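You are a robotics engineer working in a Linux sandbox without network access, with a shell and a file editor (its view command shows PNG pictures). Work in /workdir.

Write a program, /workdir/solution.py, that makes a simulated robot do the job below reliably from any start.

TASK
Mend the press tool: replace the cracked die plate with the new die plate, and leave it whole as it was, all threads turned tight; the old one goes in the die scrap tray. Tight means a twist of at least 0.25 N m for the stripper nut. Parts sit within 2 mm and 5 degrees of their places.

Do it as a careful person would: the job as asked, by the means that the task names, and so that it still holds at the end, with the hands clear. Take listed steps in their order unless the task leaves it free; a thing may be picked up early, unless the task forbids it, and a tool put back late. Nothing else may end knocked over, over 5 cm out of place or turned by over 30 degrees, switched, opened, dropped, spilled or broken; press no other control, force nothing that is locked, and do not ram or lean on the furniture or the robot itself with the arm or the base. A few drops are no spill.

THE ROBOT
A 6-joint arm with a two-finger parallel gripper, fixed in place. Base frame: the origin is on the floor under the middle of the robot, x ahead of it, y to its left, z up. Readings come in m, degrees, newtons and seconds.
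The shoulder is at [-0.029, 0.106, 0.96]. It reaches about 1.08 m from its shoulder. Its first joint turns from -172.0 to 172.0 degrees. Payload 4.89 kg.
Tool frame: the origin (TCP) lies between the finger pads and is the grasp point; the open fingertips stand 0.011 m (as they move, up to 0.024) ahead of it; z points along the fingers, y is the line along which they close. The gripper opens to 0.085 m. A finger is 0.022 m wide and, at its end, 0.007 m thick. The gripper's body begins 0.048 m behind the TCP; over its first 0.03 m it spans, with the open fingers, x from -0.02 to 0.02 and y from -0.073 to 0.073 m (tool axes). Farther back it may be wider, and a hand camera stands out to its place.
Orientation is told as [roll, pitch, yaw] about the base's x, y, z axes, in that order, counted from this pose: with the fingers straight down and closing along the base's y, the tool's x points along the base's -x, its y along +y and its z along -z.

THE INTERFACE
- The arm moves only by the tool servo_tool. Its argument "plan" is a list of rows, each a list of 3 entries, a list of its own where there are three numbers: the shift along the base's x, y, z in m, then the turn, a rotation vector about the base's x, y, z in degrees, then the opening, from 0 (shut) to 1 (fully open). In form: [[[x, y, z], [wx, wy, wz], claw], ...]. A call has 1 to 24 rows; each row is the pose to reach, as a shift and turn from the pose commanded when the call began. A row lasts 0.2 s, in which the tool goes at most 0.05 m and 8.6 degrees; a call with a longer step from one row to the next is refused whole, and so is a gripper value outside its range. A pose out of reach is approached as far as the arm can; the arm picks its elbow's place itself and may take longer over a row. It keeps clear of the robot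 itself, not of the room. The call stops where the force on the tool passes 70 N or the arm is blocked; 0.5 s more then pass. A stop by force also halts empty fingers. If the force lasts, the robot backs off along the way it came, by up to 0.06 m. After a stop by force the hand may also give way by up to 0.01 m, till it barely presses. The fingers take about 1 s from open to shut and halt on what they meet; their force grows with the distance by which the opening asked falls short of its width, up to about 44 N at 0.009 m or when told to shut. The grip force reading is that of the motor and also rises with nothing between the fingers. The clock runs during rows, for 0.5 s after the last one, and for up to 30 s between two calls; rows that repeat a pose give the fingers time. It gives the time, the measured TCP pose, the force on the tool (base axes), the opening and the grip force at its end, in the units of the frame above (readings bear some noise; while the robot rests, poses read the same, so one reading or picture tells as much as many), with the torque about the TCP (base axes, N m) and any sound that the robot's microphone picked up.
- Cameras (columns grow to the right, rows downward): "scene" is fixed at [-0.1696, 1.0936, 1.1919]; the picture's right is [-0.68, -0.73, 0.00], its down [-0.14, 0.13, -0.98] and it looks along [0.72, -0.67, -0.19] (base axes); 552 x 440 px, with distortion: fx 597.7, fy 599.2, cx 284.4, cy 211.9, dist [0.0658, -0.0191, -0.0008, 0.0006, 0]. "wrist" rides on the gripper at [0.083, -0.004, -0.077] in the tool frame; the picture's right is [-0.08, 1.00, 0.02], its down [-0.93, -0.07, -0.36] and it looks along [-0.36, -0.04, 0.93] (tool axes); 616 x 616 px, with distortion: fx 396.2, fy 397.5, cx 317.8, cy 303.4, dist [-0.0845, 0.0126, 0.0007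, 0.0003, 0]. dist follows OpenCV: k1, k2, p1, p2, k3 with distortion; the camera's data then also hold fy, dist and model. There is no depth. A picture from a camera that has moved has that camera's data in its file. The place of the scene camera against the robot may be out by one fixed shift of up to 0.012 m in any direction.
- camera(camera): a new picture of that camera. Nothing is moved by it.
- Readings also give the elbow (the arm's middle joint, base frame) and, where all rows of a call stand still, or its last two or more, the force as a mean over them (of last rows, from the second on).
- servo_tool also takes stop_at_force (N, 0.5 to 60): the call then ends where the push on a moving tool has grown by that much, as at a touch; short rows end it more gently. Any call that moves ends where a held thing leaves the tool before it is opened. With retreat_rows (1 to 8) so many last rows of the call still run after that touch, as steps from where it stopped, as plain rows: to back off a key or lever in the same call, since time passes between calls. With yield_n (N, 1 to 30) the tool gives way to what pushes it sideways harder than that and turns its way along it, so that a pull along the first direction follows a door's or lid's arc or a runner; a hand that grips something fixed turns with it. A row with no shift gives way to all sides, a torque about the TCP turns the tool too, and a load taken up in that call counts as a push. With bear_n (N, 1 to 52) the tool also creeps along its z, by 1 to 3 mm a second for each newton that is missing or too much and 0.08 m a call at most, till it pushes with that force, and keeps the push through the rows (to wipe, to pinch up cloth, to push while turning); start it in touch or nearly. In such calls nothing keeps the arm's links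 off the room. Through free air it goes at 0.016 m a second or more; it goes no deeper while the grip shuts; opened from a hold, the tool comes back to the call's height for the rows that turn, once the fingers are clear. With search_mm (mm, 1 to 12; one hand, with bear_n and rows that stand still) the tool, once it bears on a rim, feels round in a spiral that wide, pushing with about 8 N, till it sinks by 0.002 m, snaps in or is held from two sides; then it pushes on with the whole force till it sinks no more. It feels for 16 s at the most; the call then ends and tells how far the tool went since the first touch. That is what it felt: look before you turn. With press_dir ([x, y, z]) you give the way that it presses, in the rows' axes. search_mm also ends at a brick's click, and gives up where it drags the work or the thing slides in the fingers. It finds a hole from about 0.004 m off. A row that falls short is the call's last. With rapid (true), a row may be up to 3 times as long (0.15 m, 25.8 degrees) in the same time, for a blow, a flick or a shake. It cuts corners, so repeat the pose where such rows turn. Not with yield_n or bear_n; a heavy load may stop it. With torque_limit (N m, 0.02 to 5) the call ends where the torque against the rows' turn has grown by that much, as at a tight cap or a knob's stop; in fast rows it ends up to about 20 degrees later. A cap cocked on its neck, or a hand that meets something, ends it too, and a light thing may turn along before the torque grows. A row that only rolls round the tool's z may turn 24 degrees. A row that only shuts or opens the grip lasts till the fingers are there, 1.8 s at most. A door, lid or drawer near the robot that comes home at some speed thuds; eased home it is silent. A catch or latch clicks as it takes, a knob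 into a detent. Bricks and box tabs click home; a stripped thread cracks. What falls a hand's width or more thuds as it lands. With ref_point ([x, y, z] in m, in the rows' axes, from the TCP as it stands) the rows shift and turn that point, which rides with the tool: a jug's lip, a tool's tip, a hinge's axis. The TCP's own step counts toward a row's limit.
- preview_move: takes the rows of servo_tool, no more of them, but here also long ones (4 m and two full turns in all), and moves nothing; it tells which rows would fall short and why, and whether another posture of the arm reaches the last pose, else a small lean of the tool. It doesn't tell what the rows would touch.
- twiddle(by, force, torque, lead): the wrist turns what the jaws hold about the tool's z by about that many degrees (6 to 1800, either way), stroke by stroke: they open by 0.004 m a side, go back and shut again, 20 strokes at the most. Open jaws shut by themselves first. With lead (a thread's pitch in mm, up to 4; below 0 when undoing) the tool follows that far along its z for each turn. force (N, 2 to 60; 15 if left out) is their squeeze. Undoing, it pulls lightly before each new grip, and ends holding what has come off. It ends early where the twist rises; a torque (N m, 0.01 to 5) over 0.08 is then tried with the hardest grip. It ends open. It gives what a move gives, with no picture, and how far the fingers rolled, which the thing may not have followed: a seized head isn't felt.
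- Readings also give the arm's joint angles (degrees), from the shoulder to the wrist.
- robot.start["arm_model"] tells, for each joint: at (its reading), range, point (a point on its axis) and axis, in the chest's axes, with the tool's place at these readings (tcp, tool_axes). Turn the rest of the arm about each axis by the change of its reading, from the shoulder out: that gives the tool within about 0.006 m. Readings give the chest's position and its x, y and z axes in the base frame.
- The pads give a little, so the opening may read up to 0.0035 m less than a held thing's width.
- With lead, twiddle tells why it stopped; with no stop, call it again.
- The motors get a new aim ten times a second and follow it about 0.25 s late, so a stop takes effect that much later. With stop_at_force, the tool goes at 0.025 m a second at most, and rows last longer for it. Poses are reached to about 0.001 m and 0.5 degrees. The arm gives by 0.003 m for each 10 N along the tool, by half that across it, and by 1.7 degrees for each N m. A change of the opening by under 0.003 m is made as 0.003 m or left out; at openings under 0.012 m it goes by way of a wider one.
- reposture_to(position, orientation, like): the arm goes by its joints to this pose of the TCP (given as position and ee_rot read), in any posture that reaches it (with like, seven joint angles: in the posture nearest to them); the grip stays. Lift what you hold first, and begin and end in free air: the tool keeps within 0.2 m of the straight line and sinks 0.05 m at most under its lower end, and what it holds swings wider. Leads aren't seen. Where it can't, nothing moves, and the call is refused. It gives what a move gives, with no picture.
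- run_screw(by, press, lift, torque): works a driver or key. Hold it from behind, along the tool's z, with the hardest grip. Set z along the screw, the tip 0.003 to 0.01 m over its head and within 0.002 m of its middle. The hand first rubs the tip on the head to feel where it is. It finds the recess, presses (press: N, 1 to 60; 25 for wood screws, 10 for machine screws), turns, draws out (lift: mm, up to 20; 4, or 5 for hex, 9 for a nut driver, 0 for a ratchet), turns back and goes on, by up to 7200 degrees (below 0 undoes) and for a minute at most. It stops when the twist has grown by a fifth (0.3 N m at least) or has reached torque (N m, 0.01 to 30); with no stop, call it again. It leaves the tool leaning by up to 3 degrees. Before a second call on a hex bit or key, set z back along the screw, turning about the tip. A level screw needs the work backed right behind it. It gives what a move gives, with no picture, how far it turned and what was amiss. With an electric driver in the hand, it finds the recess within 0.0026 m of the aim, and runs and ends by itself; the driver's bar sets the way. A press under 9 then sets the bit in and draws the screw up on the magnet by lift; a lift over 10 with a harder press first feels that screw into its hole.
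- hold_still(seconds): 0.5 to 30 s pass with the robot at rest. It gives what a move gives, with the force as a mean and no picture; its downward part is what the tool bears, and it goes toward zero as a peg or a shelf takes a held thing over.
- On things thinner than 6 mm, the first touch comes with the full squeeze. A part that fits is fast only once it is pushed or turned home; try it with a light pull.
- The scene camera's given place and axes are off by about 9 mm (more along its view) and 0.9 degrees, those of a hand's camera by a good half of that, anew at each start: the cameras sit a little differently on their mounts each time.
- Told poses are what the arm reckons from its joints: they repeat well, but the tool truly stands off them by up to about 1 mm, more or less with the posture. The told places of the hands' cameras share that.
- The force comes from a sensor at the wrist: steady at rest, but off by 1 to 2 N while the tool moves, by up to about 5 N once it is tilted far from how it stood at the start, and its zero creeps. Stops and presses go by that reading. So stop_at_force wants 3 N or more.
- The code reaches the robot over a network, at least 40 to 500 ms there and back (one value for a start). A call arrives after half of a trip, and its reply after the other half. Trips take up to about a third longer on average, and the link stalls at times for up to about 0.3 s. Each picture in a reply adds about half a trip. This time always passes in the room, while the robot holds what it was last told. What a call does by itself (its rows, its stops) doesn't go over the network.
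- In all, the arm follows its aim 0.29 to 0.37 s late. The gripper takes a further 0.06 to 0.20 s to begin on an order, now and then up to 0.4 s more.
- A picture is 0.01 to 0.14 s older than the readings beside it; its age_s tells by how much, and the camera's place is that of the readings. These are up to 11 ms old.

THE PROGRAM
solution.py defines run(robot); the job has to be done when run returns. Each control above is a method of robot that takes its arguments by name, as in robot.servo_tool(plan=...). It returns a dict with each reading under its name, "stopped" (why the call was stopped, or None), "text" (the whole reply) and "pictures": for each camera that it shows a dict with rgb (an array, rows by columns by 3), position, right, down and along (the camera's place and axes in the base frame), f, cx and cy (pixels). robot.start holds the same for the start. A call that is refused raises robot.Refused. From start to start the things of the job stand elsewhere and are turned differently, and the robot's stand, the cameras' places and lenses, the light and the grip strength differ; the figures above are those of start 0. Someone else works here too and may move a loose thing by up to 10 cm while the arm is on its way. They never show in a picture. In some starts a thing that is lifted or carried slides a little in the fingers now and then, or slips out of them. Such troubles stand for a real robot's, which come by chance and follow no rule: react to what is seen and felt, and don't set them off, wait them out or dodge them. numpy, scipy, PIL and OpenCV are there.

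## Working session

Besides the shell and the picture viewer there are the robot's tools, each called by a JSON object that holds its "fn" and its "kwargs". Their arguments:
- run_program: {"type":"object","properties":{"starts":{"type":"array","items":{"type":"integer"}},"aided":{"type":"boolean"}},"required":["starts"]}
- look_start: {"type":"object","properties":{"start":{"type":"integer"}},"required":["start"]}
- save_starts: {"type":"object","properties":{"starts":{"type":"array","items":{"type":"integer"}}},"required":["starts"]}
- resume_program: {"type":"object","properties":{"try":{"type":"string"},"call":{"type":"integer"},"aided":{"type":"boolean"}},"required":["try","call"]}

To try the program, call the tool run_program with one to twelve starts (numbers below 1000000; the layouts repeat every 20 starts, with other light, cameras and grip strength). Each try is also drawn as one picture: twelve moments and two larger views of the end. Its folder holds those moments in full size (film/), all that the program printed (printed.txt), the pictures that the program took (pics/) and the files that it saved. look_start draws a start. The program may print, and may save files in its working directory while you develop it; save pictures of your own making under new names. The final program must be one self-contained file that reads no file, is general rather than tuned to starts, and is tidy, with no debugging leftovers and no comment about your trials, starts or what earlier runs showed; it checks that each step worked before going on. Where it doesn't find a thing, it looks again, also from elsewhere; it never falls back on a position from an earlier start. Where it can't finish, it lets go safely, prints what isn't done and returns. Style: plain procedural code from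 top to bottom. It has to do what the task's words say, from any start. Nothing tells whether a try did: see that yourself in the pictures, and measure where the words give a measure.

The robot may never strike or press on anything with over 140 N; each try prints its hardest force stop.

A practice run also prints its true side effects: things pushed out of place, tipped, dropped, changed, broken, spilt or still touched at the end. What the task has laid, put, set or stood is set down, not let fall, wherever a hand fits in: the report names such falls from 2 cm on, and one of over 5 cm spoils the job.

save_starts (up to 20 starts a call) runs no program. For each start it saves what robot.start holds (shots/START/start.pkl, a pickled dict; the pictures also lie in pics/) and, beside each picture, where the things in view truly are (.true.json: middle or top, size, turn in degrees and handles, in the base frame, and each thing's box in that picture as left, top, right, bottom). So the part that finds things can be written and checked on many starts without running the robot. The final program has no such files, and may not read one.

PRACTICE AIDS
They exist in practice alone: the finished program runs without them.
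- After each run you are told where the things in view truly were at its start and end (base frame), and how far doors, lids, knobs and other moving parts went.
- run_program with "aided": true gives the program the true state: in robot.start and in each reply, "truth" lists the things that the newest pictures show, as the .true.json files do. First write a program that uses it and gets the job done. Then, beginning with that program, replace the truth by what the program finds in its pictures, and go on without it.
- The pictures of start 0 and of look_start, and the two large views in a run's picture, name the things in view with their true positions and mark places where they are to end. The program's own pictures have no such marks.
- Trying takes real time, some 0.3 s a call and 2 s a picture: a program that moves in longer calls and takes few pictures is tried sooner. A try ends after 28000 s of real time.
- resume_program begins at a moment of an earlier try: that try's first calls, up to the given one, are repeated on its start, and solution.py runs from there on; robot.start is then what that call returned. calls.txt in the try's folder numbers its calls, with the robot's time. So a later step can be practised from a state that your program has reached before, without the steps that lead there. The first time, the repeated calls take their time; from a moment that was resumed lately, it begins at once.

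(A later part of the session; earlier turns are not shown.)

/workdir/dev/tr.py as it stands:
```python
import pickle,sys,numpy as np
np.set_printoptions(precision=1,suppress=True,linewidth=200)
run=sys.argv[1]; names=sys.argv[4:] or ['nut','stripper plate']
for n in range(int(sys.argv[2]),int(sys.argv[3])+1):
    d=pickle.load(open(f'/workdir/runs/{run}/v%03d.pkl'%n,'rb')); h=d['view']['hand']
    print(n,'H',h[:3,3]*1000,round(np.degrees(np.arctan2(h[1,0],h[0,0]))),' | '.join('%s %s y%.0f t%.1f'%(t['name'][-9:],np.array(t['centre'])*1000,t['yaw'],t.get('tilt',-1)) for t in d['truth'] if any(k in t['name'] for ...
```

```bash
cd /workdir && rm -rf src_v2; cp -r src src_v2; sed -n '/done stripper plate press/,$p' runs/017_start42/log.txt | grep -v "align\|follow v[0-9]* die shoe" | cut -c1-190 | head -50; echo; grep -B9 -A12 "not between" runs/017_start55/log.txt | cut -c1-230; grep -h twists runs/017*/log.txt | cut -d' ' -f2-
```

```text
[255|995] bring =========== done stripper plate press (0.9s)
[257|1001] follow v58 left nut True 0.968 [645.29 446.13 738.3 ] y173.4 t0.0 (0.0s)
[257|1001] best_grip left nut [645.29 446.13 769.04] y-6.6 t0.0 hold [ -0.    -0.   -30.74] y-180.0 t0.0 0.026 False (0.2s)
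[264|1014] MISHAP left nut the fingers did not shut on it
[268|1020] follow v59 left nut False 0.016 [645.29 446.13 738.3 ] y173.4 t0.0 (0.0s)
[270|1028] near 60 left nut [0.71 0.71 0.71 0.7  0.7  0.7  0.71] 0.985 [603.82 394.41 751.67] 0.0
[272|1034] near 61 left nut [0.] 0.723 [699.96 481.23 755.21] 25.208
[272|1034] search v59 left nut (True, 0.8300000000000001) False False [645.29 446.13 738.3 ] y173.4 t0.0 (7.2s)
[276|1048] near 63 left nut [0.85 0.84 0.85 0.85 0.84 0.85 0.84] 0.995 [603.15 393.42 751.67] 0.0
[276|1048] search v62 left nut (True, 0.805) True 0.681 [603.15 393.42 738.3 ] y-177.2 t0.0 (6.3s)
[280|1060] follow v65 right nut True 0.97 [703.15 482.07 738.3 ] y173.4 t0.0 (0.0s)
[284|1070] follow v67 left nut True 0.983 [603.97 394.04 738.3 ] y-177.2 t0.0 (0.0s)
[284|1070] best_grip left nut [608.07 394.24 773.57] y2.8 t15.0 hold [  5.16   0.   -35.13] y-180.0 t15.0 0.026 False (0.1s)
[292|1084] gripped left nut 0.766 [-2.27 -0.31  0.  ]
[293|1086] pick left nut 0.025 44.7 (0.1s)
[294|1088]   * servo_tool {} [0.6202, 0.3798, 0.8246] [0.2, 14.7, 1.3] F [-1.0, 0.0, -0.1] M [-0.05, -0.13, 0.03] o 0.0 stopped in row 6: the held thing left the tool; the commanded pose is 
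[294|1088] MISHAP left nut it slipped out of the fingers
[299|1096] follow v69 left nut False 0.085 [614.09 379.47 789.88] y-178.7 t0.4 (0.0s)
[301|1104] near 70 left nut [0.88 0.88 0.88 0.88 0.88 0.88] 0.866 [651.66 404.45 744.03] 180.0
[301|1104] search v69 left nut (True, 0.8300000000000001) True 0.893 [651.66 404.45 757.41] y18.4 t180.0 (6.0s)
[305|1116] follow v72 right nut True 0.982 [703.56 481.81 738.3 ] y173.4 t0.0 (0.0s)
[309|1125] follow v74 left nut True 0.805 [651.96 404.5  757.41] y14.0 t180.0 (0.0s)
[309|1125] best_grip left nut [653.79 390.88 761.49] y-82.4 t60.0 hold [ -3.33   0.   -13.94] y-120.0 t120.0 0.026 False (0.1s)
[319|1144] pick left nut 0.026 44.8 (0.1s)
[322|1154] hold left nut 0.907 True [ 0.   -0.   -2.69] [-0. -0.  0.]
[326|1161]   * servo_tool {'stop_at_force': 5} [0.7902, -0.1451, 0.7618] [-0.1, 60.0, -96.8] F [-2.0, -1.7, 0.1] M [0.25, -0.08, -0.16] o 0.026 stopped in row 11: the force on the tool chang
[326|1161] lower left nut -1.035 goal [ 792.09 -129.51  757.41] y0.0 t180.0 (0.0s)
[335|1187] follow v78 left nut True 0.822 [ 791.06 -132.29  757.41] y0.0 t180.0 (0.0s)
[335|1187] best_grip left nut [ 799.26 -121.26  761.49] y53.4 t60.0 hold [ -3.33  -0.   -13.94] y30.0 t120.0 0.026 False (0.1s)
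[343|1202] gripped left nut 0.682 [-1.3  -0.02 -0.  ]
[344|1203] pick left nut 0.026 44.8 (0.1s)
[346|1206] hold left nut 0.853 True [-0.    0.   -0.18] [-0. -0.  0.]
[350|1213]   * servo_tool {'stop_at_force': 5} [0.8008, -0.1175, 0.7618] [-0.2, 59.9, 53.3] F [-0.2, 0.4, -0.7] M [-0.2, 0.07, 0.19] o 0.026 stopped in row 11: the force on the tool changed 
[350|1213] lower left nut 1.35 goal [ 792.09 -129.51  757.41] y0.0 t180.0 (0.0s)
[359|1238] follow v82 left nut True 0.784 [ 792.33 -128.27  757.41] y0.0 t180.0 (0.0s)
[359|1238] best_grip left nut [ 800.52 -117.25  761.49] y53.4 t60.0 hold [ -3.33  -0.   -13.94] y30.0 t120.0 0.026 False (0.1s)
[366|1252] gripped left nut 0.703 [-1.48 -0.02 -0.  ]
[367|1253] pick left nut 0.025 44.8 (0.1s)
[369|1256] hold left nut 0.889 True [ 0.    0.   -0.08] [0. 0. 0.]
[370|1259]   * servo_tool {'stop_at_force': 5} [0.8008, -0.118, 0.7615] [0.8, 59.6, 54.6] F [0.0, 0.5, -1.8] M [-0.3, 0.16, 0.15] o 0.025 stopped in row 10: the force on the tool changed by 
[370|1259] lower left nut 1.254 goal [ 792.09 -129.51  757.41] y0.0 t180.0 (0.0s)
[379|1285] follow v86 left nut True 0.794 [ 792.12 -128.25  757.41] y90.0 t180.0 (0.0s)
[379|1285] best_grip left nut [ 800.32 -117.23  761.49] y53.3 t60.0 hold [ -3.33  -0.   -13.94] y30.0 t120.0 0.026 False (0.1s)
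[387|1299] gripped left nut 0.711 [-0.93 -0.19  0.  ]
[388|1301] pick left nut 0.025 45.2 (0.1s)
[390|1303] hold left nut 0.864 True [-0.    0.   -0.11] [-0. -0.  0.]
[394|1310]   * servo_tool {'stop_at_force': 5} [0.8005, -0.1177, 0.7616] [0.1, 60.1, 53.3] F [0.3, 0.3, -1.0] M [-0.24, 0.1, 0.15] o 0.025 stopped in row 10: the force on the tool changed by
[394|1310] lower left nut 0.858 goal [ 792.09 -129.51  757.41] y0.0 t180.0 (0.0s)
[403|1336] follow v90 left nut True 0.833 [ 792.02 -127.81  757.41] y180.0 t180.0 (0.0s)
[403|1336] best_grip left nut [ 800.22 -116.78  761.49] y53.4 t60.0 hold [ -3.33  -0.   -13.94] y30.0 t120.0 0.026 False (0.1s)

[333|1342]   * servo_tool {'bear_n': 8, 'torque_limit': 0.15} [0.8122, 0.4142, 0.8192] [-1.0, -0.9, -17.8] F [1.2, -4.7, 7.6] M [-0.14, -0.23, 0.03] o 0.025    
[334|1343]   * servo_tool {'stop_at_force': 4} [0.8122, 0.414, 0.8192] [-0.9, -0.6, -17.8] F [2.0, -1.0, 0.8] M [-0.02, -0.18, 0.0] o 0.025 stopped in row 5: the force on the tool changed by as much as was asked; the commanded pos
[336|1346] held_fast True [3.0, -3.5, 1.5] (0.0s)
[337|1411]   * twiddle {'by': 1800, 'force': 30, 'torque': 0.15, 'lead': 1.25} [0.811, 0.4149, 0.8206] [0.3, -1.5, -128.5] F [-0.8, -0.5, 0.4] M [0.07, -0.11, 0.0] o 0.037   1010.0 
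[338|1411] nut on stud 75 0.743 [ 0.43  1.12 -0.14] [0.24 0.33 2.99]
[339|1476]   * twiddle {'by': 1800, 'force': 30, 'torque': 0.15, 'lead': 1.25} [0.8107, 0.4143, 0.8226] [0.2, -1.2, -128.7] F [-0.9, -0.5, -0.1] M [0.07, -0.13, -0.01] o 0.037   900.0 
[341|1541]   * twiddle {'by': 1800, 'force': 30, 'torque': 0.15, 'lead': 1.25} [0.8108, 0.4148, 0.8246] [-0.2, -1.2, -128.8] F [-1.2, -0.3, 0.2] M [0.05, -0.17, 0.0] o 0.037   900.0 
[343|1606]   * twiddle {'by': 1800, 'force': 30, 'torque': 0.15, 'lead': 1.25} [0.811, 0.4144, 0.8273] [-0.1, -1.4, -129.5] F [-1.1, 0.0, 0.5] M [-0.02, -0.17, -0.01] o 0.037   900.0 
[345|1648]   * twiddle {'by': 1800, 'force': 30, 'torque': 0.15, 'lead': 1.25} [0.8122, 0.4123, 0.8316] [0.1, 1.6, 50.5] F [-1.4, -0.3, 0.5] M [0.06, -0.18, 0.0] o 0.0 the grip shut on nothing  360.0 
[345|1648] MISHAP right nut it is not between the fingers
[350|1657] follow v79 die shoe True 0.827 [804.52 445.89 729.8 ] y-77.8 t0.0 (0.0s)
[350|1657] follow v79 right nut False 0.262 [812.14 415.06 796.35] y-129.5 t1.3 (0.0s)
[352|1664] near 80 right nut [0.87 0.86] 0.911 [811.51 414.04 798.47] 0.412
[352|1664] search v79 right nut (True, 0.8300000000000001) True 0.928 [811.6  414.07 785.19] y-157.9 t0.4 (4.3s)
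[354|1671] follow v81 die shoe True 0.908 [804.63 446.23 729.8 ] y-77.8 t0.0 (0.0s)
[354|1671] follow v81 die shoe True 0.905 [804.63 446.23 729.8 ] y-77.8 t0.0 (0.0s)
[354|1671] follow v81 die shoe True 0.902 [804.63 446.23 729.8 ] y-77.8 t0.0 (0.0s)
[354|1671] follow v81 right nut True 0.933 [811.69 414.52 785.19] y-158.0 t0.4 (0.0s)
[354|1671] best_grip right nut [811.49 414.44 815.85] y-38.0 t0.4 hold [  0.    -0.   -30.66] y-120.0 t0.0 0.026 False (0.1s)
[361|1686] align [-0.49 -0.24 -0.25] [-0.12  0.1   0.15] (0.0s)
[362|1756]   * twiddle {'by': -1800, 'force': 30, 'torque': 0.15, 'lead': -1.25} [0.8112, 0.4137, 0.8212] [0.3, -0.4, 172.1] F [-0.9, -0.3, 0.6] M [0.05, -0.14, 0.0] o 0.037   -930.0 
[363|1756] nut on stud 82 0.774 [-0.85 -0.72  6.81] [ 0.25 -0.14 -2.79]
twists [0.   0.14 0.17 0.2  0.21 0.15 0.19 0.17 0.13 0.1  0.09 0.12 0.22 0.23 0.25 0.31 0.3  0.3  0.37]
twists [0.   0.25 0.23 0.2  0.16 0.16 0.14 0.11 0.08 0.12 0.16 0.27 0.35]
twists [0.   0.3  0.34]
twists [0.   0.29 0.31 0.15 0.39]
twists [0.   0.29 0.34]
twists [0.   0.27 0.4 ]
twists [0.   0.23 0.33]
twists [0.   0.17 0.3  0.33]
twists [0.   0.26 0.24 0.32 0.38]
twists [0.   0.26 0.33]
twists [ 0.    0.12 -0.01  0.24  0.29  0.26  0.18  0.32  0.39]
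twists [0.   0.16 0.09 0.07 0.22 0.43]
twists [0.   0.26 0.22 0.29 0.22 0.32 0.47]
twists [0.   0.31 0.47]
twists [0.   0.29 0.26 0.36]
twists [0.   0.36]
twists [0.   0.13 0.13 0.1  0.12 0.08 0.17 0.14 0.19 0.23 0.23 0.28 0.33 0.23 0.39]
twists [0.   0.28 0.3  0.34]
twists [0.   0.3  0.17 0.37]
twists [0.   0.47]
twists [0.   0.17 0.17 0.21 0.25 0.23 0.3  0.34]
twists [0.   0.14 0.15 0.16 0.25 0.31 0.33 0.31 0.4 ]
```

```bash
cd /workdir && grep -B20 -A26 "not between" runs/017_start55/log.txt | cut -c1-200 | sed -n '1,11p;34,47p'; python dev/tr.py 017_start55 72 84 nut | cut -c1-150
```

```text
[319|1301] gripped right nut 0.686 [-1.25  0.1   0.  ]
[320|1302] pick right nut 0.025 41.0 (0.1s)
[323|1309] hold right nut 0.85 True [-0. -0.  0.] [ 0. -0.  0.]
[323|1309] follow v74 die shoe True 0.867 [804.11 445.39 729.8 ] y-77.8 t0.0 (0.1s)
[326|1313] align [-0.73 -0.28 -0.2 ] [ 0.02 -0.1  -0.08] (0.0s)
[327|1315]   * servo_tool {'stop_at_force': 6} [0.8105, 0.4154, 0.8288] [-0.1, 0.0, 102.1] F [-1.0, 0.1, 0.7] M [0.01, -0.16, 0.02] o 0.025 stopped in row 7: the force on the tool changed by as much a
[327|1315] lower right nut 11.407 goal [811.   413.44 786.74] y102.2 t0.0 (0.0s)
[328|1317]   * servo_tool {'bear_n': 8, 'torque_limit': 0.15} [0.8126, 0.4137, 0.8289] [0.6, -0.6, -18.0] F [3.6, -0.2, 7.2] M [-0.01, -0.28, 0.02] o 0.025    
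[329|1320] held_fast False [-1.0, -0.3, -0.1] (0.0s)
[331|1326]   * servo_tool {'stop_at_force': 6} [0.8102, 0.4154, 0.8286] [-0.1, 0.3, 102.3] F [0.0, 0.0, 1.0] M [0.03, -0.01, 0.0] o 0.025 stopped in row 7: the force on the tool changed by as much as 
[332|1339]   * servo_tool {'bear_n': 8, 'search_mm': 3} [0.8105, 0.4159, 0.8192] [0.1, 0.8, 102.2] F [-0.7, -0.4, 2.3] M [0.06, -0.08, 0.01] o 0.025 stopped in row 3: it sank and bears again, or is he
[364|1803]   * twiddle {'by': -1800, 'force': 30, 'torque': 0.15, 'lead': -1.25} [0.811, 0.4135, 0.8293] [0.2, 0.0, 172.1] F [-0.9, -0.6, 0.6] M [0.1, -0.12, -0.02] o 0.025 it has come off its thread 
[365|1803] gripped right nut 0.711 [ 2.2  -0.01 -0.  ]
[366|1804] pick right nut 0.025 40.9 (0.2s)
[368|1808] hold right nut 0.886 False [-1.04 -0.03  1.45] [ 0.08 -1.89  0.  ]
[368|1808] follow v84 die shoe True 0.852 [804.17 445.2  729.8 ] y-77.8 t0.0 (0.0s)
[371|1812] align [-0.32 -0.15  0.6 ] [0.13 0.32 0.34] (0.0s)
[372|1814]   * servo_tool {'stop_at_force': 6} [0.8107, 0.4138, 0.8244] [0.0, 1.7, 102.1] F [-0.3, -0.2, 1.9] M [0.07, -0.14, 0.01] o 0.025 stopped in row 9: the force on the tool changed by as much a
[372|1814] lower right nut 8.434 goal [811.06 413.25 786.74] y102.2 t0.0 (0.0s)
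[373|1817]   * servo_tool {'bear_n': 8, 'torque_limit': 0.15} [0.8105, 0.414, 0.8237] [-1.1, -0.5, -17.8] F [-3.1, 1.3, 6.4] M [0.17, -0.09, 0.02] o 0.025    
[374|1819]   * servo_tool {'stop_at_force': 4} [0.8105, 0.414, 0.8237] [-1.1, -0.5, -17.9] F [-1.1, -0.5, 1.1] M [0.12, -0.17, -0.01] o 0.025 stopped in row 6: the force on the tool changed by as much
[376|1821] held_fast True [-3.5, 1.6, 1.2] (0.0s)
[377|1889]   * twiddle {'by': 1800, 'force': 30, 'torque': 0.15, 'lead': 1.25} [0.811, 0.4147, 0.8209] [1.1, -1.2, -128.2] F [-0.7, -0.7, 1.2] M [0.09, -0.1, -0.01] o 0.037   1010.0 
[378|1889] nut on stud 85 0.663 [-0.28 -0.35  4.38] [-0.21 -0.16  0.42]
[379|1955]   * twiddle {'by': 1800, 'force': 30, 'torque': 0.15, 'lead': 1.25} [0.811, 0.4142, 0.8174] [0.4, -1.1, -128.3] F [-0.5, -0.5, 1.6] M [0.08, -0.06, 0.04] o 0.037   900.0 
72 H [678.6 513.1 840.1] 12 ipper nut [797. 478. 797.] y89 t0.0 | ipper nut [679. 513. 740.] y-23 t0.0
73 H [678.5 512.8 761. ] 12 ipper nut [797. 478. 797.] y89 t0.0 | ipper nut [679. 513. 740.] y-23 t0.0
74 H [811.6 416.  838.7] 102 ipper nut [797. 478. 797.] y89 t0.0 | ipper nut [812. 416. 818.] y67 t0.0
75 H [811.1 414.7 820.3] -128 ipper nut [797. 478. 797.] y89 t0.0 | ipper nut [811. 414. 797.] y7 t0.0
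76 H [810.7 414.2 822.6] -129 ipper nut [797. 478. 797.] y89 t0.0 | ipper nut [810. 414. 797.] y-173 t0.0
77 H [811.4 414.7 824.6] -129 ipper nut [797. 478. 797.] y89 t0.0 | ipper nut [810. 414. 797.] y7 t0.0
78 H [811.4 414.2 827. ] -129 ipper nut [797. 478. 797.] y89 t0.0 | ipper nut [811. 414. 797.] y-174 t0.0
79 H [804.3 445.6 920.1] 102 ipper nut [797. 478. 797.] y89 t0.0 | ipper nut [811. 413. 797.] y-176 t0.0
80 H [775.8 394.9 840.1] 0 ipper nut [797. 478. 797.] y89 t0.0 | ipper nut [811. 413. 797.] y-176 t0.0
81 H [804.5 446.2 919.4] 102 ipper nut [797. 478. 797.] y89 t0.0 | ipper nut [811. 413. 797.] y-176 t0.0
82 H [811.1 413.5 821.4] 172 ipper nut [797. 478. 797.] y89 t0.0 | ipper nut [811. 414. 805.] y38 t0.0
83 H [811.  413.5 829.2] 172 ipper nut [797. 478. 797.] y89 t0.0 | ipper nut [811. 414. 812.] y-143 t1.0
84 H [812.9 412.1 838.3] 102 ipper nut [797. 478. 797.] y89 t0.0 | ipper nut [813. 413. 821.] y148 t1.0
```

```bash
cd /workdir && wc -l src/*.py && cat src/a_head.py src/b_shapes.py
```

```text
  108 src/a_head.py
  169 src/b_shapes.py
  135 src/c_vision.py
  114 src/d_search.py
  120 src/e_arm.py
  139 src/f_room.py
  164 src/g_find.py
  130 src/h_setup.py
  356 src/i_handle.py
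  109 src/j_job.py
 1544 total
"""Mend the press tool: take it apart, swap the die plate and build it up again.

Every part is modelled as a few upright prisms. The hand camera finds a part by
fitting the edges of its model to the pictures, on the bench as well as between
the fingers. Poses are 4 x 4 matrices in the base frame. The "hand" frame has
its origin at the TCP, z up along the fingers, y along their closing line and x
pointing away from the camera.
"""
from contextlib import suppress
from copy import copy
from functools import lru_cache
from itertools import product
from types import SimpleNamespace

import cv2
import numpy as np
from scipy import ndimage
from scipy.spatial.transform import Rotation

MM = 0.001
ARM_AXIS = np.array([0.06, 0.0])    # where the first joint's axis stands
SHOULDER_HEIGHT = 0.96
FULL_OPENING = 0.085
JAW_PLAY = 0.016                    # how much wider than a part the jaws open round it
GRID_STEP = 0.002                   # of the map of the bench
TRAY_FLOOR = 0.0035
THREAD_PITCH = 1.25                 # mm
TIGHT_TWIST = 0.25                  # N m
RUNNING_TWIST = 0.15                # N m, more than a free nut ever takes
BENCH_GUESS = 0.75                  # a usual bench height; it only aims the first look


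# ---------------------------------------------------------------- poses

def shift(x=0.0, y=0.0, z=0.0):
    pose = np.eye(4)
    pose[:3, 3] = x, y, z
    return pose


def turn(x=0.0, y=0.0, z=0.0):
    """The pose that turns by a rotation vector given in degrees."""
    pose = np.eye(4)
    pose[:3, :3] = cv2.Rodrigues(np.radians([x, y, z]))[0]
    return pose


def inverse(pose):
    return np.linalg.inv(pose)


def apply(pose, points):
    return points @ pose[:3, :3].T + pose[:3, 3]


def placed(pose, point):
    """The same orientation at another point."""
    pose = pose.copy()
    pose[:3, 3] = point
    return pose


def at_height(pose, z):
    return placed(pose, [pose[0, 3], pose[1, 3], z])


def wrap(angle, period=360.0):
    return (angle + period / 2) % period - period / 2


def tilt_of(pose):
    return np.degrees(np.arccos(np.clip(pose[2, 2], -1, 1)))


def lean_onto(direction):
    """The rotation vector that tips the vertical onto a unit direction."""
    axis = np.array([-direction[1], direction[0], 0])
    return axis * np.degrees(np.arccos(np.clip(direction[2], -1, 1))) / max(np.linalg.norm(axis), 1e-9)


def tipped(roll, pitch):
    return turn(y=pitch) @ turn(x=roll)


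def yaw_of(pose):
    """The turn about the vertical that is left once the lean is taken out."""
    return np.degrees(np.arctan2(pose[1, 0] - pose[0, 1], pose[0, 0] + pose[1, 1]))


def levelled(pose):
    """The upright pose that keeps the heading of the x or y axis, whichever lies flatter."""
    x, y = pose[:2, 0] if abs(pose[2, 0]) < abs(pose[2, 1]) else (pose[1, 1], -pose[0, 1])
    return placed(turn(z=np.degrees(np.arctan2(y, x))), pose[:3, 3])


def turn_between(start, goal):
    return Rotation.from_matrix(goal[:3, :3] @ start[:3, :3].T).as_rotvec(degrees=True)


def distance(a, b):
    return np.linalg.norm(a[:3, 3] - b[:3, 3])


def gap(a, b):
    """The level distance between two poses."""
    return np.linalg.norm(a[:2, 3] - b[:2, 3])


# ---------------------------------------------------------------- shapes

def block(length, width, corner, bottom, top, x=0, y=0, holes=()):
    """An upright prism with rounded corners; holes are (x, y, diameter). All in mm."""
    sizes = tuple(MM * v for v in (x, y, length / 2, width / 2, corner, bottom, top))
    return sizes + (tuple((MM * hx, MM * hy, MM * d / 2) for hx, hy, d in holes),)


def rod(diameter, bottom, top, x=0, y=0, holes=()):
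    return block(diameter, diameter, diameter / 2, bottom, top, x, y, holes)


def plate(width, thickness, bore):
    holes = ((0, 0, bore), (31, 0, 10.3), (-31, 0, 10.3), (17, 14, 7.5), (-17, -14, 7.5))
    return (block(96 - BEVEL, width - BEVEL, 2.7, 0, thickness, holes=holes),)


def moved(solids, x, z):
    return tuple((s[0] + x,) + s[1:5] + (s[5] + z, s[6] + z, tuple((hx + x, hy, r) for hx, hy, r in s[7]))
                 for s in solids)


# The parts at their nominal size in mm; the true scale is measured. The first solid is the main one.
BEVEL = 0.7     # bevelled edges make a face look so much smaller than the part is
STUD_TOP, PILLAR_TOP = 63, 98
SHOE = (block(203, 91.2, 2, 0, 22),
        rod(25.8, 22, 75.7, 78), rod(15.9, 75.7, 95.8, 78), rod(12.1, 97.9, 98, 78),
        rod(25.8, 22, 75.7, -78), rod(15.9, 75.7, 95.8, -78), rod(12.1, 97.9, 98, -78),
        rod(8, 22, 62.5, 31), rod(8, 22, 62.5, -31), rod(6, 22, 50, 17, 14), rod(6, 22, 50, -17, -14))
DIE, GUIDE, STRIPPER = plate(54, 14, 15.5), plate(50, 8, 19), plate(46, 10, 16)
NUT = (rod(23.6, 7.2, 18, holes=((0, 0, 8.3),)), rod(16.5, 0, 7.2, holes=((0, 0, 8.3),)))
BOLSTER = (block(185.1, 45.3, 7.7, 4.3, 18.9, holes=((78, 0, 17.7), (-78, 0, 17.7))),
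           rod(21.8, 18.9, 47), rod(13, -27, 4.3), rod(25, 0, 4.3, 78), rod(25, 0, 4.3, -78))
TRAY = (block(181, 128, 9, 0, 35), block(175, 122, 6, 34.9, 35))

# How a part can rest on a level top, from right way up to upside down, and how it may lean, as (roll, pitch).
RESTS = {"plate": [(0, 0), (0, 90), (0, -90), (0, 180), (90, 0), (-90, 0)],
         "nut": [(0, 0), (0, 90), (0, -90), (0, 180)],
         "bolster": [(0, 0), (63, 0), (-63, 0), (113, 0), (-113, 0)], "shoe": [(0, 0)], "tray": [(0, 0)]}
LEANS = {"plate": [(roll + face, pitch) for face in (0, 180) for roll, pitch in
                   ((22, 0), (42, 0), (62, 0), (0, 18), (0, 36), (0, 54), (30, 22), (-30, 22))],
         "nut": [(0, 35), (0, 65), (0, 135)],
         "bolster": [(30, 0), (90, 0), (150, 0)] + list(product(range(-150, 181, 30), (18, 36))),
         "shoe": [], "tray": []}


@lru_cache(maxsize=None)
def contour(x, y, half_x, half_y, corner, spacing):
    """Points round a rounded rectangle, with their outward normals."""
    points, normals = [], []
    inner = np.array([half_x - corner, half_y - corner])
    centres = inner * [[1, 1], [-1, 1], [-1, -1], [1, -1], [1, 1]]
    steps = max(3, int(round(1.57 * corner / spacing)))
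    for k in range(4):
        angles = (k + (np.arange(steps) + 0.5) / steps) * np.pi / 2
        arc = np.c_[np.cos(angles), np.sin(angles)]
        side = centres[k + 1] - centres[k]
        count = int(round(np.linalg.norm(side) / spacing / 1.5))
        outward = np.array([np.cos((k + 1) * np.pi / 2), np.sin((k + 1) * np.pi / 2)])
        along = np.outer((np.arange(count) + 0.5) / max(count, 1), side)
        points += [centres[k] + corner * arc, centres[k] + corner * outward + along]
        normals += [arc, np.tile(outward, (count, 1))]
    return np.vstack(points) + [x, y], np.vstack(normals)


def side_distance(solid, points):
    """How far points lie outside a prism's side wall (negative inside)."""
    q = np.abs(points[..., :2] - solid[:2]) - (np.array(solid[2:4]) - solid[4])
    return np.linalg.norm(np.maximum(q, 0), axis=-1) + np.minimum(q.max(axis=-1), 0) - solid[4]


def hidden_by(solids, eye, points):
    """Which points the solids hide from the eye."""
    hidden = np.zeros(len(points), bool)
    rays = eye - points
    rays[np.abs(rays) < 1e-9] = 1e-9
    for solid in solids:
        x, y, half_x, half_y, _, bottom, top = solid[:7]
        if top - bottom < MM:
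            continue
        a = ([x - half_x, y - half_y, bottom + 0.2 * MM] - points) / rays
        b = ([x + half_x, y + half_y, top - 0.2 * MM] - points) / rays
        enter = np.maximum(np.minimum(a, b).max(axis=1), 0)
        leave = np.minimum(np.maximum(a, b).min(axis=1), 1)
        hit = np.flatnonzero(enter < leave)
        steps = np.linspace(enter[hit], leave[hit], 7)[..., None]
        hidden[hit] |= (side_distance(solid, points[hit] + steps * rays[hit]) < -0.3 * MM).any(axis=0)
    return hidden


def edges_of(solids, eye, spacing):
    """Points and directions of the edges and outlines that the eye sees of the solids."""
    points, tangents = [], []

    def add_ring(flat, normals, z):
        points.append(np.c_[flat, np.full(len(flat), z)])
        tangents.append(np.c_[-normals[:, 1], normals[:, 0], np.zeros(len(flat))])

    for solid in solids:
        bottom, top, holes = solid[5:]
        flat, normals = contour(*solid[:5], spacing)
        facing = ((eye[:2] - flat) * normals).sum(axis=1)
        ends = ((top, eye[2] > top), (bottom, eye[2] < bottom))
        for z, face_seen in ends if top - bottom > MM else ends[:1]:
            keep = (facing > 0) | face_seen
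            add_ring(flat[keep], normals[keep], z)
            for x, y, radius in holes if face_seen else ():
                add_ring(*contour(x, y, radius, radius, radius, 0.7 * spacing), z)
        heights = np.arange(bottom + spacing / 2, top, spacing)
        for k in np.flatnonzero(facing * np.roll(facing, 1) < 0):
            share = facing[k] / (facing[k] - facing[k - 1])
            normal = normals[k] + share * (normals[k - 1] - normals[k])
            bulge = solid[4] * normal * (1 / np.linalg.norm(normal) - 1)
            graze = flat[k] + share * (flat[k - 1] - flat[k]) + bulge
            points.append(np.c_[np.tile(graze, (len(heights), 1)), heights])
            tangents.append(np.tile([0.0, 0.0, 1.0], (len(heights), 1)))
    points, tangents = np.vstack(points), np.vstack(tangents)
    seen = ~hidden_by(solids, eye, points)
    return points[seen], tangents[seen]


def tip_length(opening):
    """How far the fingertips stand ahead of the TCP."""
    return np.interp(opening, [0.024, 0.037, 0.05, 0.065, 0.075, 0.085],
                     [0.024, 0.023, 0.021, 0.0178, 0.0148, 0.011])


def finger_solids(opening, spare=0.0):
    """The fingers with their links, in the hand frame, grown by spare mm."""
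    half, tip = opening / MM / 2, tip_length(opening) / MM
    layers = ((22, 0, 8, 0, 12), (22, 0, 14, 12, 36), (39, -2, 26, 36, 44), (39, -2, 38, 44, 95))
    return tuple(block(length + 2 * spare, outer - inner + 2 * spare, 1, bottom - tip - spare, top - tip,
                       y=side * (half + (inner + outer) / 2))
                 for length, inner, outer, bottom, top in layers for side in (1, -1))


def new_part(name, kind, colour, solids, pose=None, size=1.0, seat=None):
    """seat is the part's pose on the shoe and hold its pose in the hand.

    A lost part has to be searched for; blocked lists the grips on it that the hand could not get to.
    """
    return SimpleNamespace(name=name, kind=kind, colour=colour, solids=solids, pose=pose, size=np.ones(3) * size,
                           seat=seat, hold=None, lost=pose is None, blocked=[])


def frame_of(part, pose=None):
    """The map from a part's nominal model into the base frame."""
    return (part.pose if pose is None else pose) @ np.diag([*part.size, 1.0])


def corners(solid, spacing=4 * MM):
    """Points round a solid's bottom and top."""
    flat = contour(*solid[:5], spacing)[0]
    return np.vstack([np.c_[flat, np.full(len(flat), z)] for z in solid[5:7]])


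def outline(part, pose=None):
    return apply(frame_of(part, pose), np.vstack([corners(solid) for solid in part.solids]))


def middle_of(part, pose=None):
    return apply(frame_of(part, pose), np.array([0, 0, np.mean(part.solids[0][5:7])]))


def resting(part, pose, z):
    """The pose raised or lowered until the part's lowest point is at height z."""
    return shift(z=z - outline(part, pose)[:, 2].min()) @ pose
```

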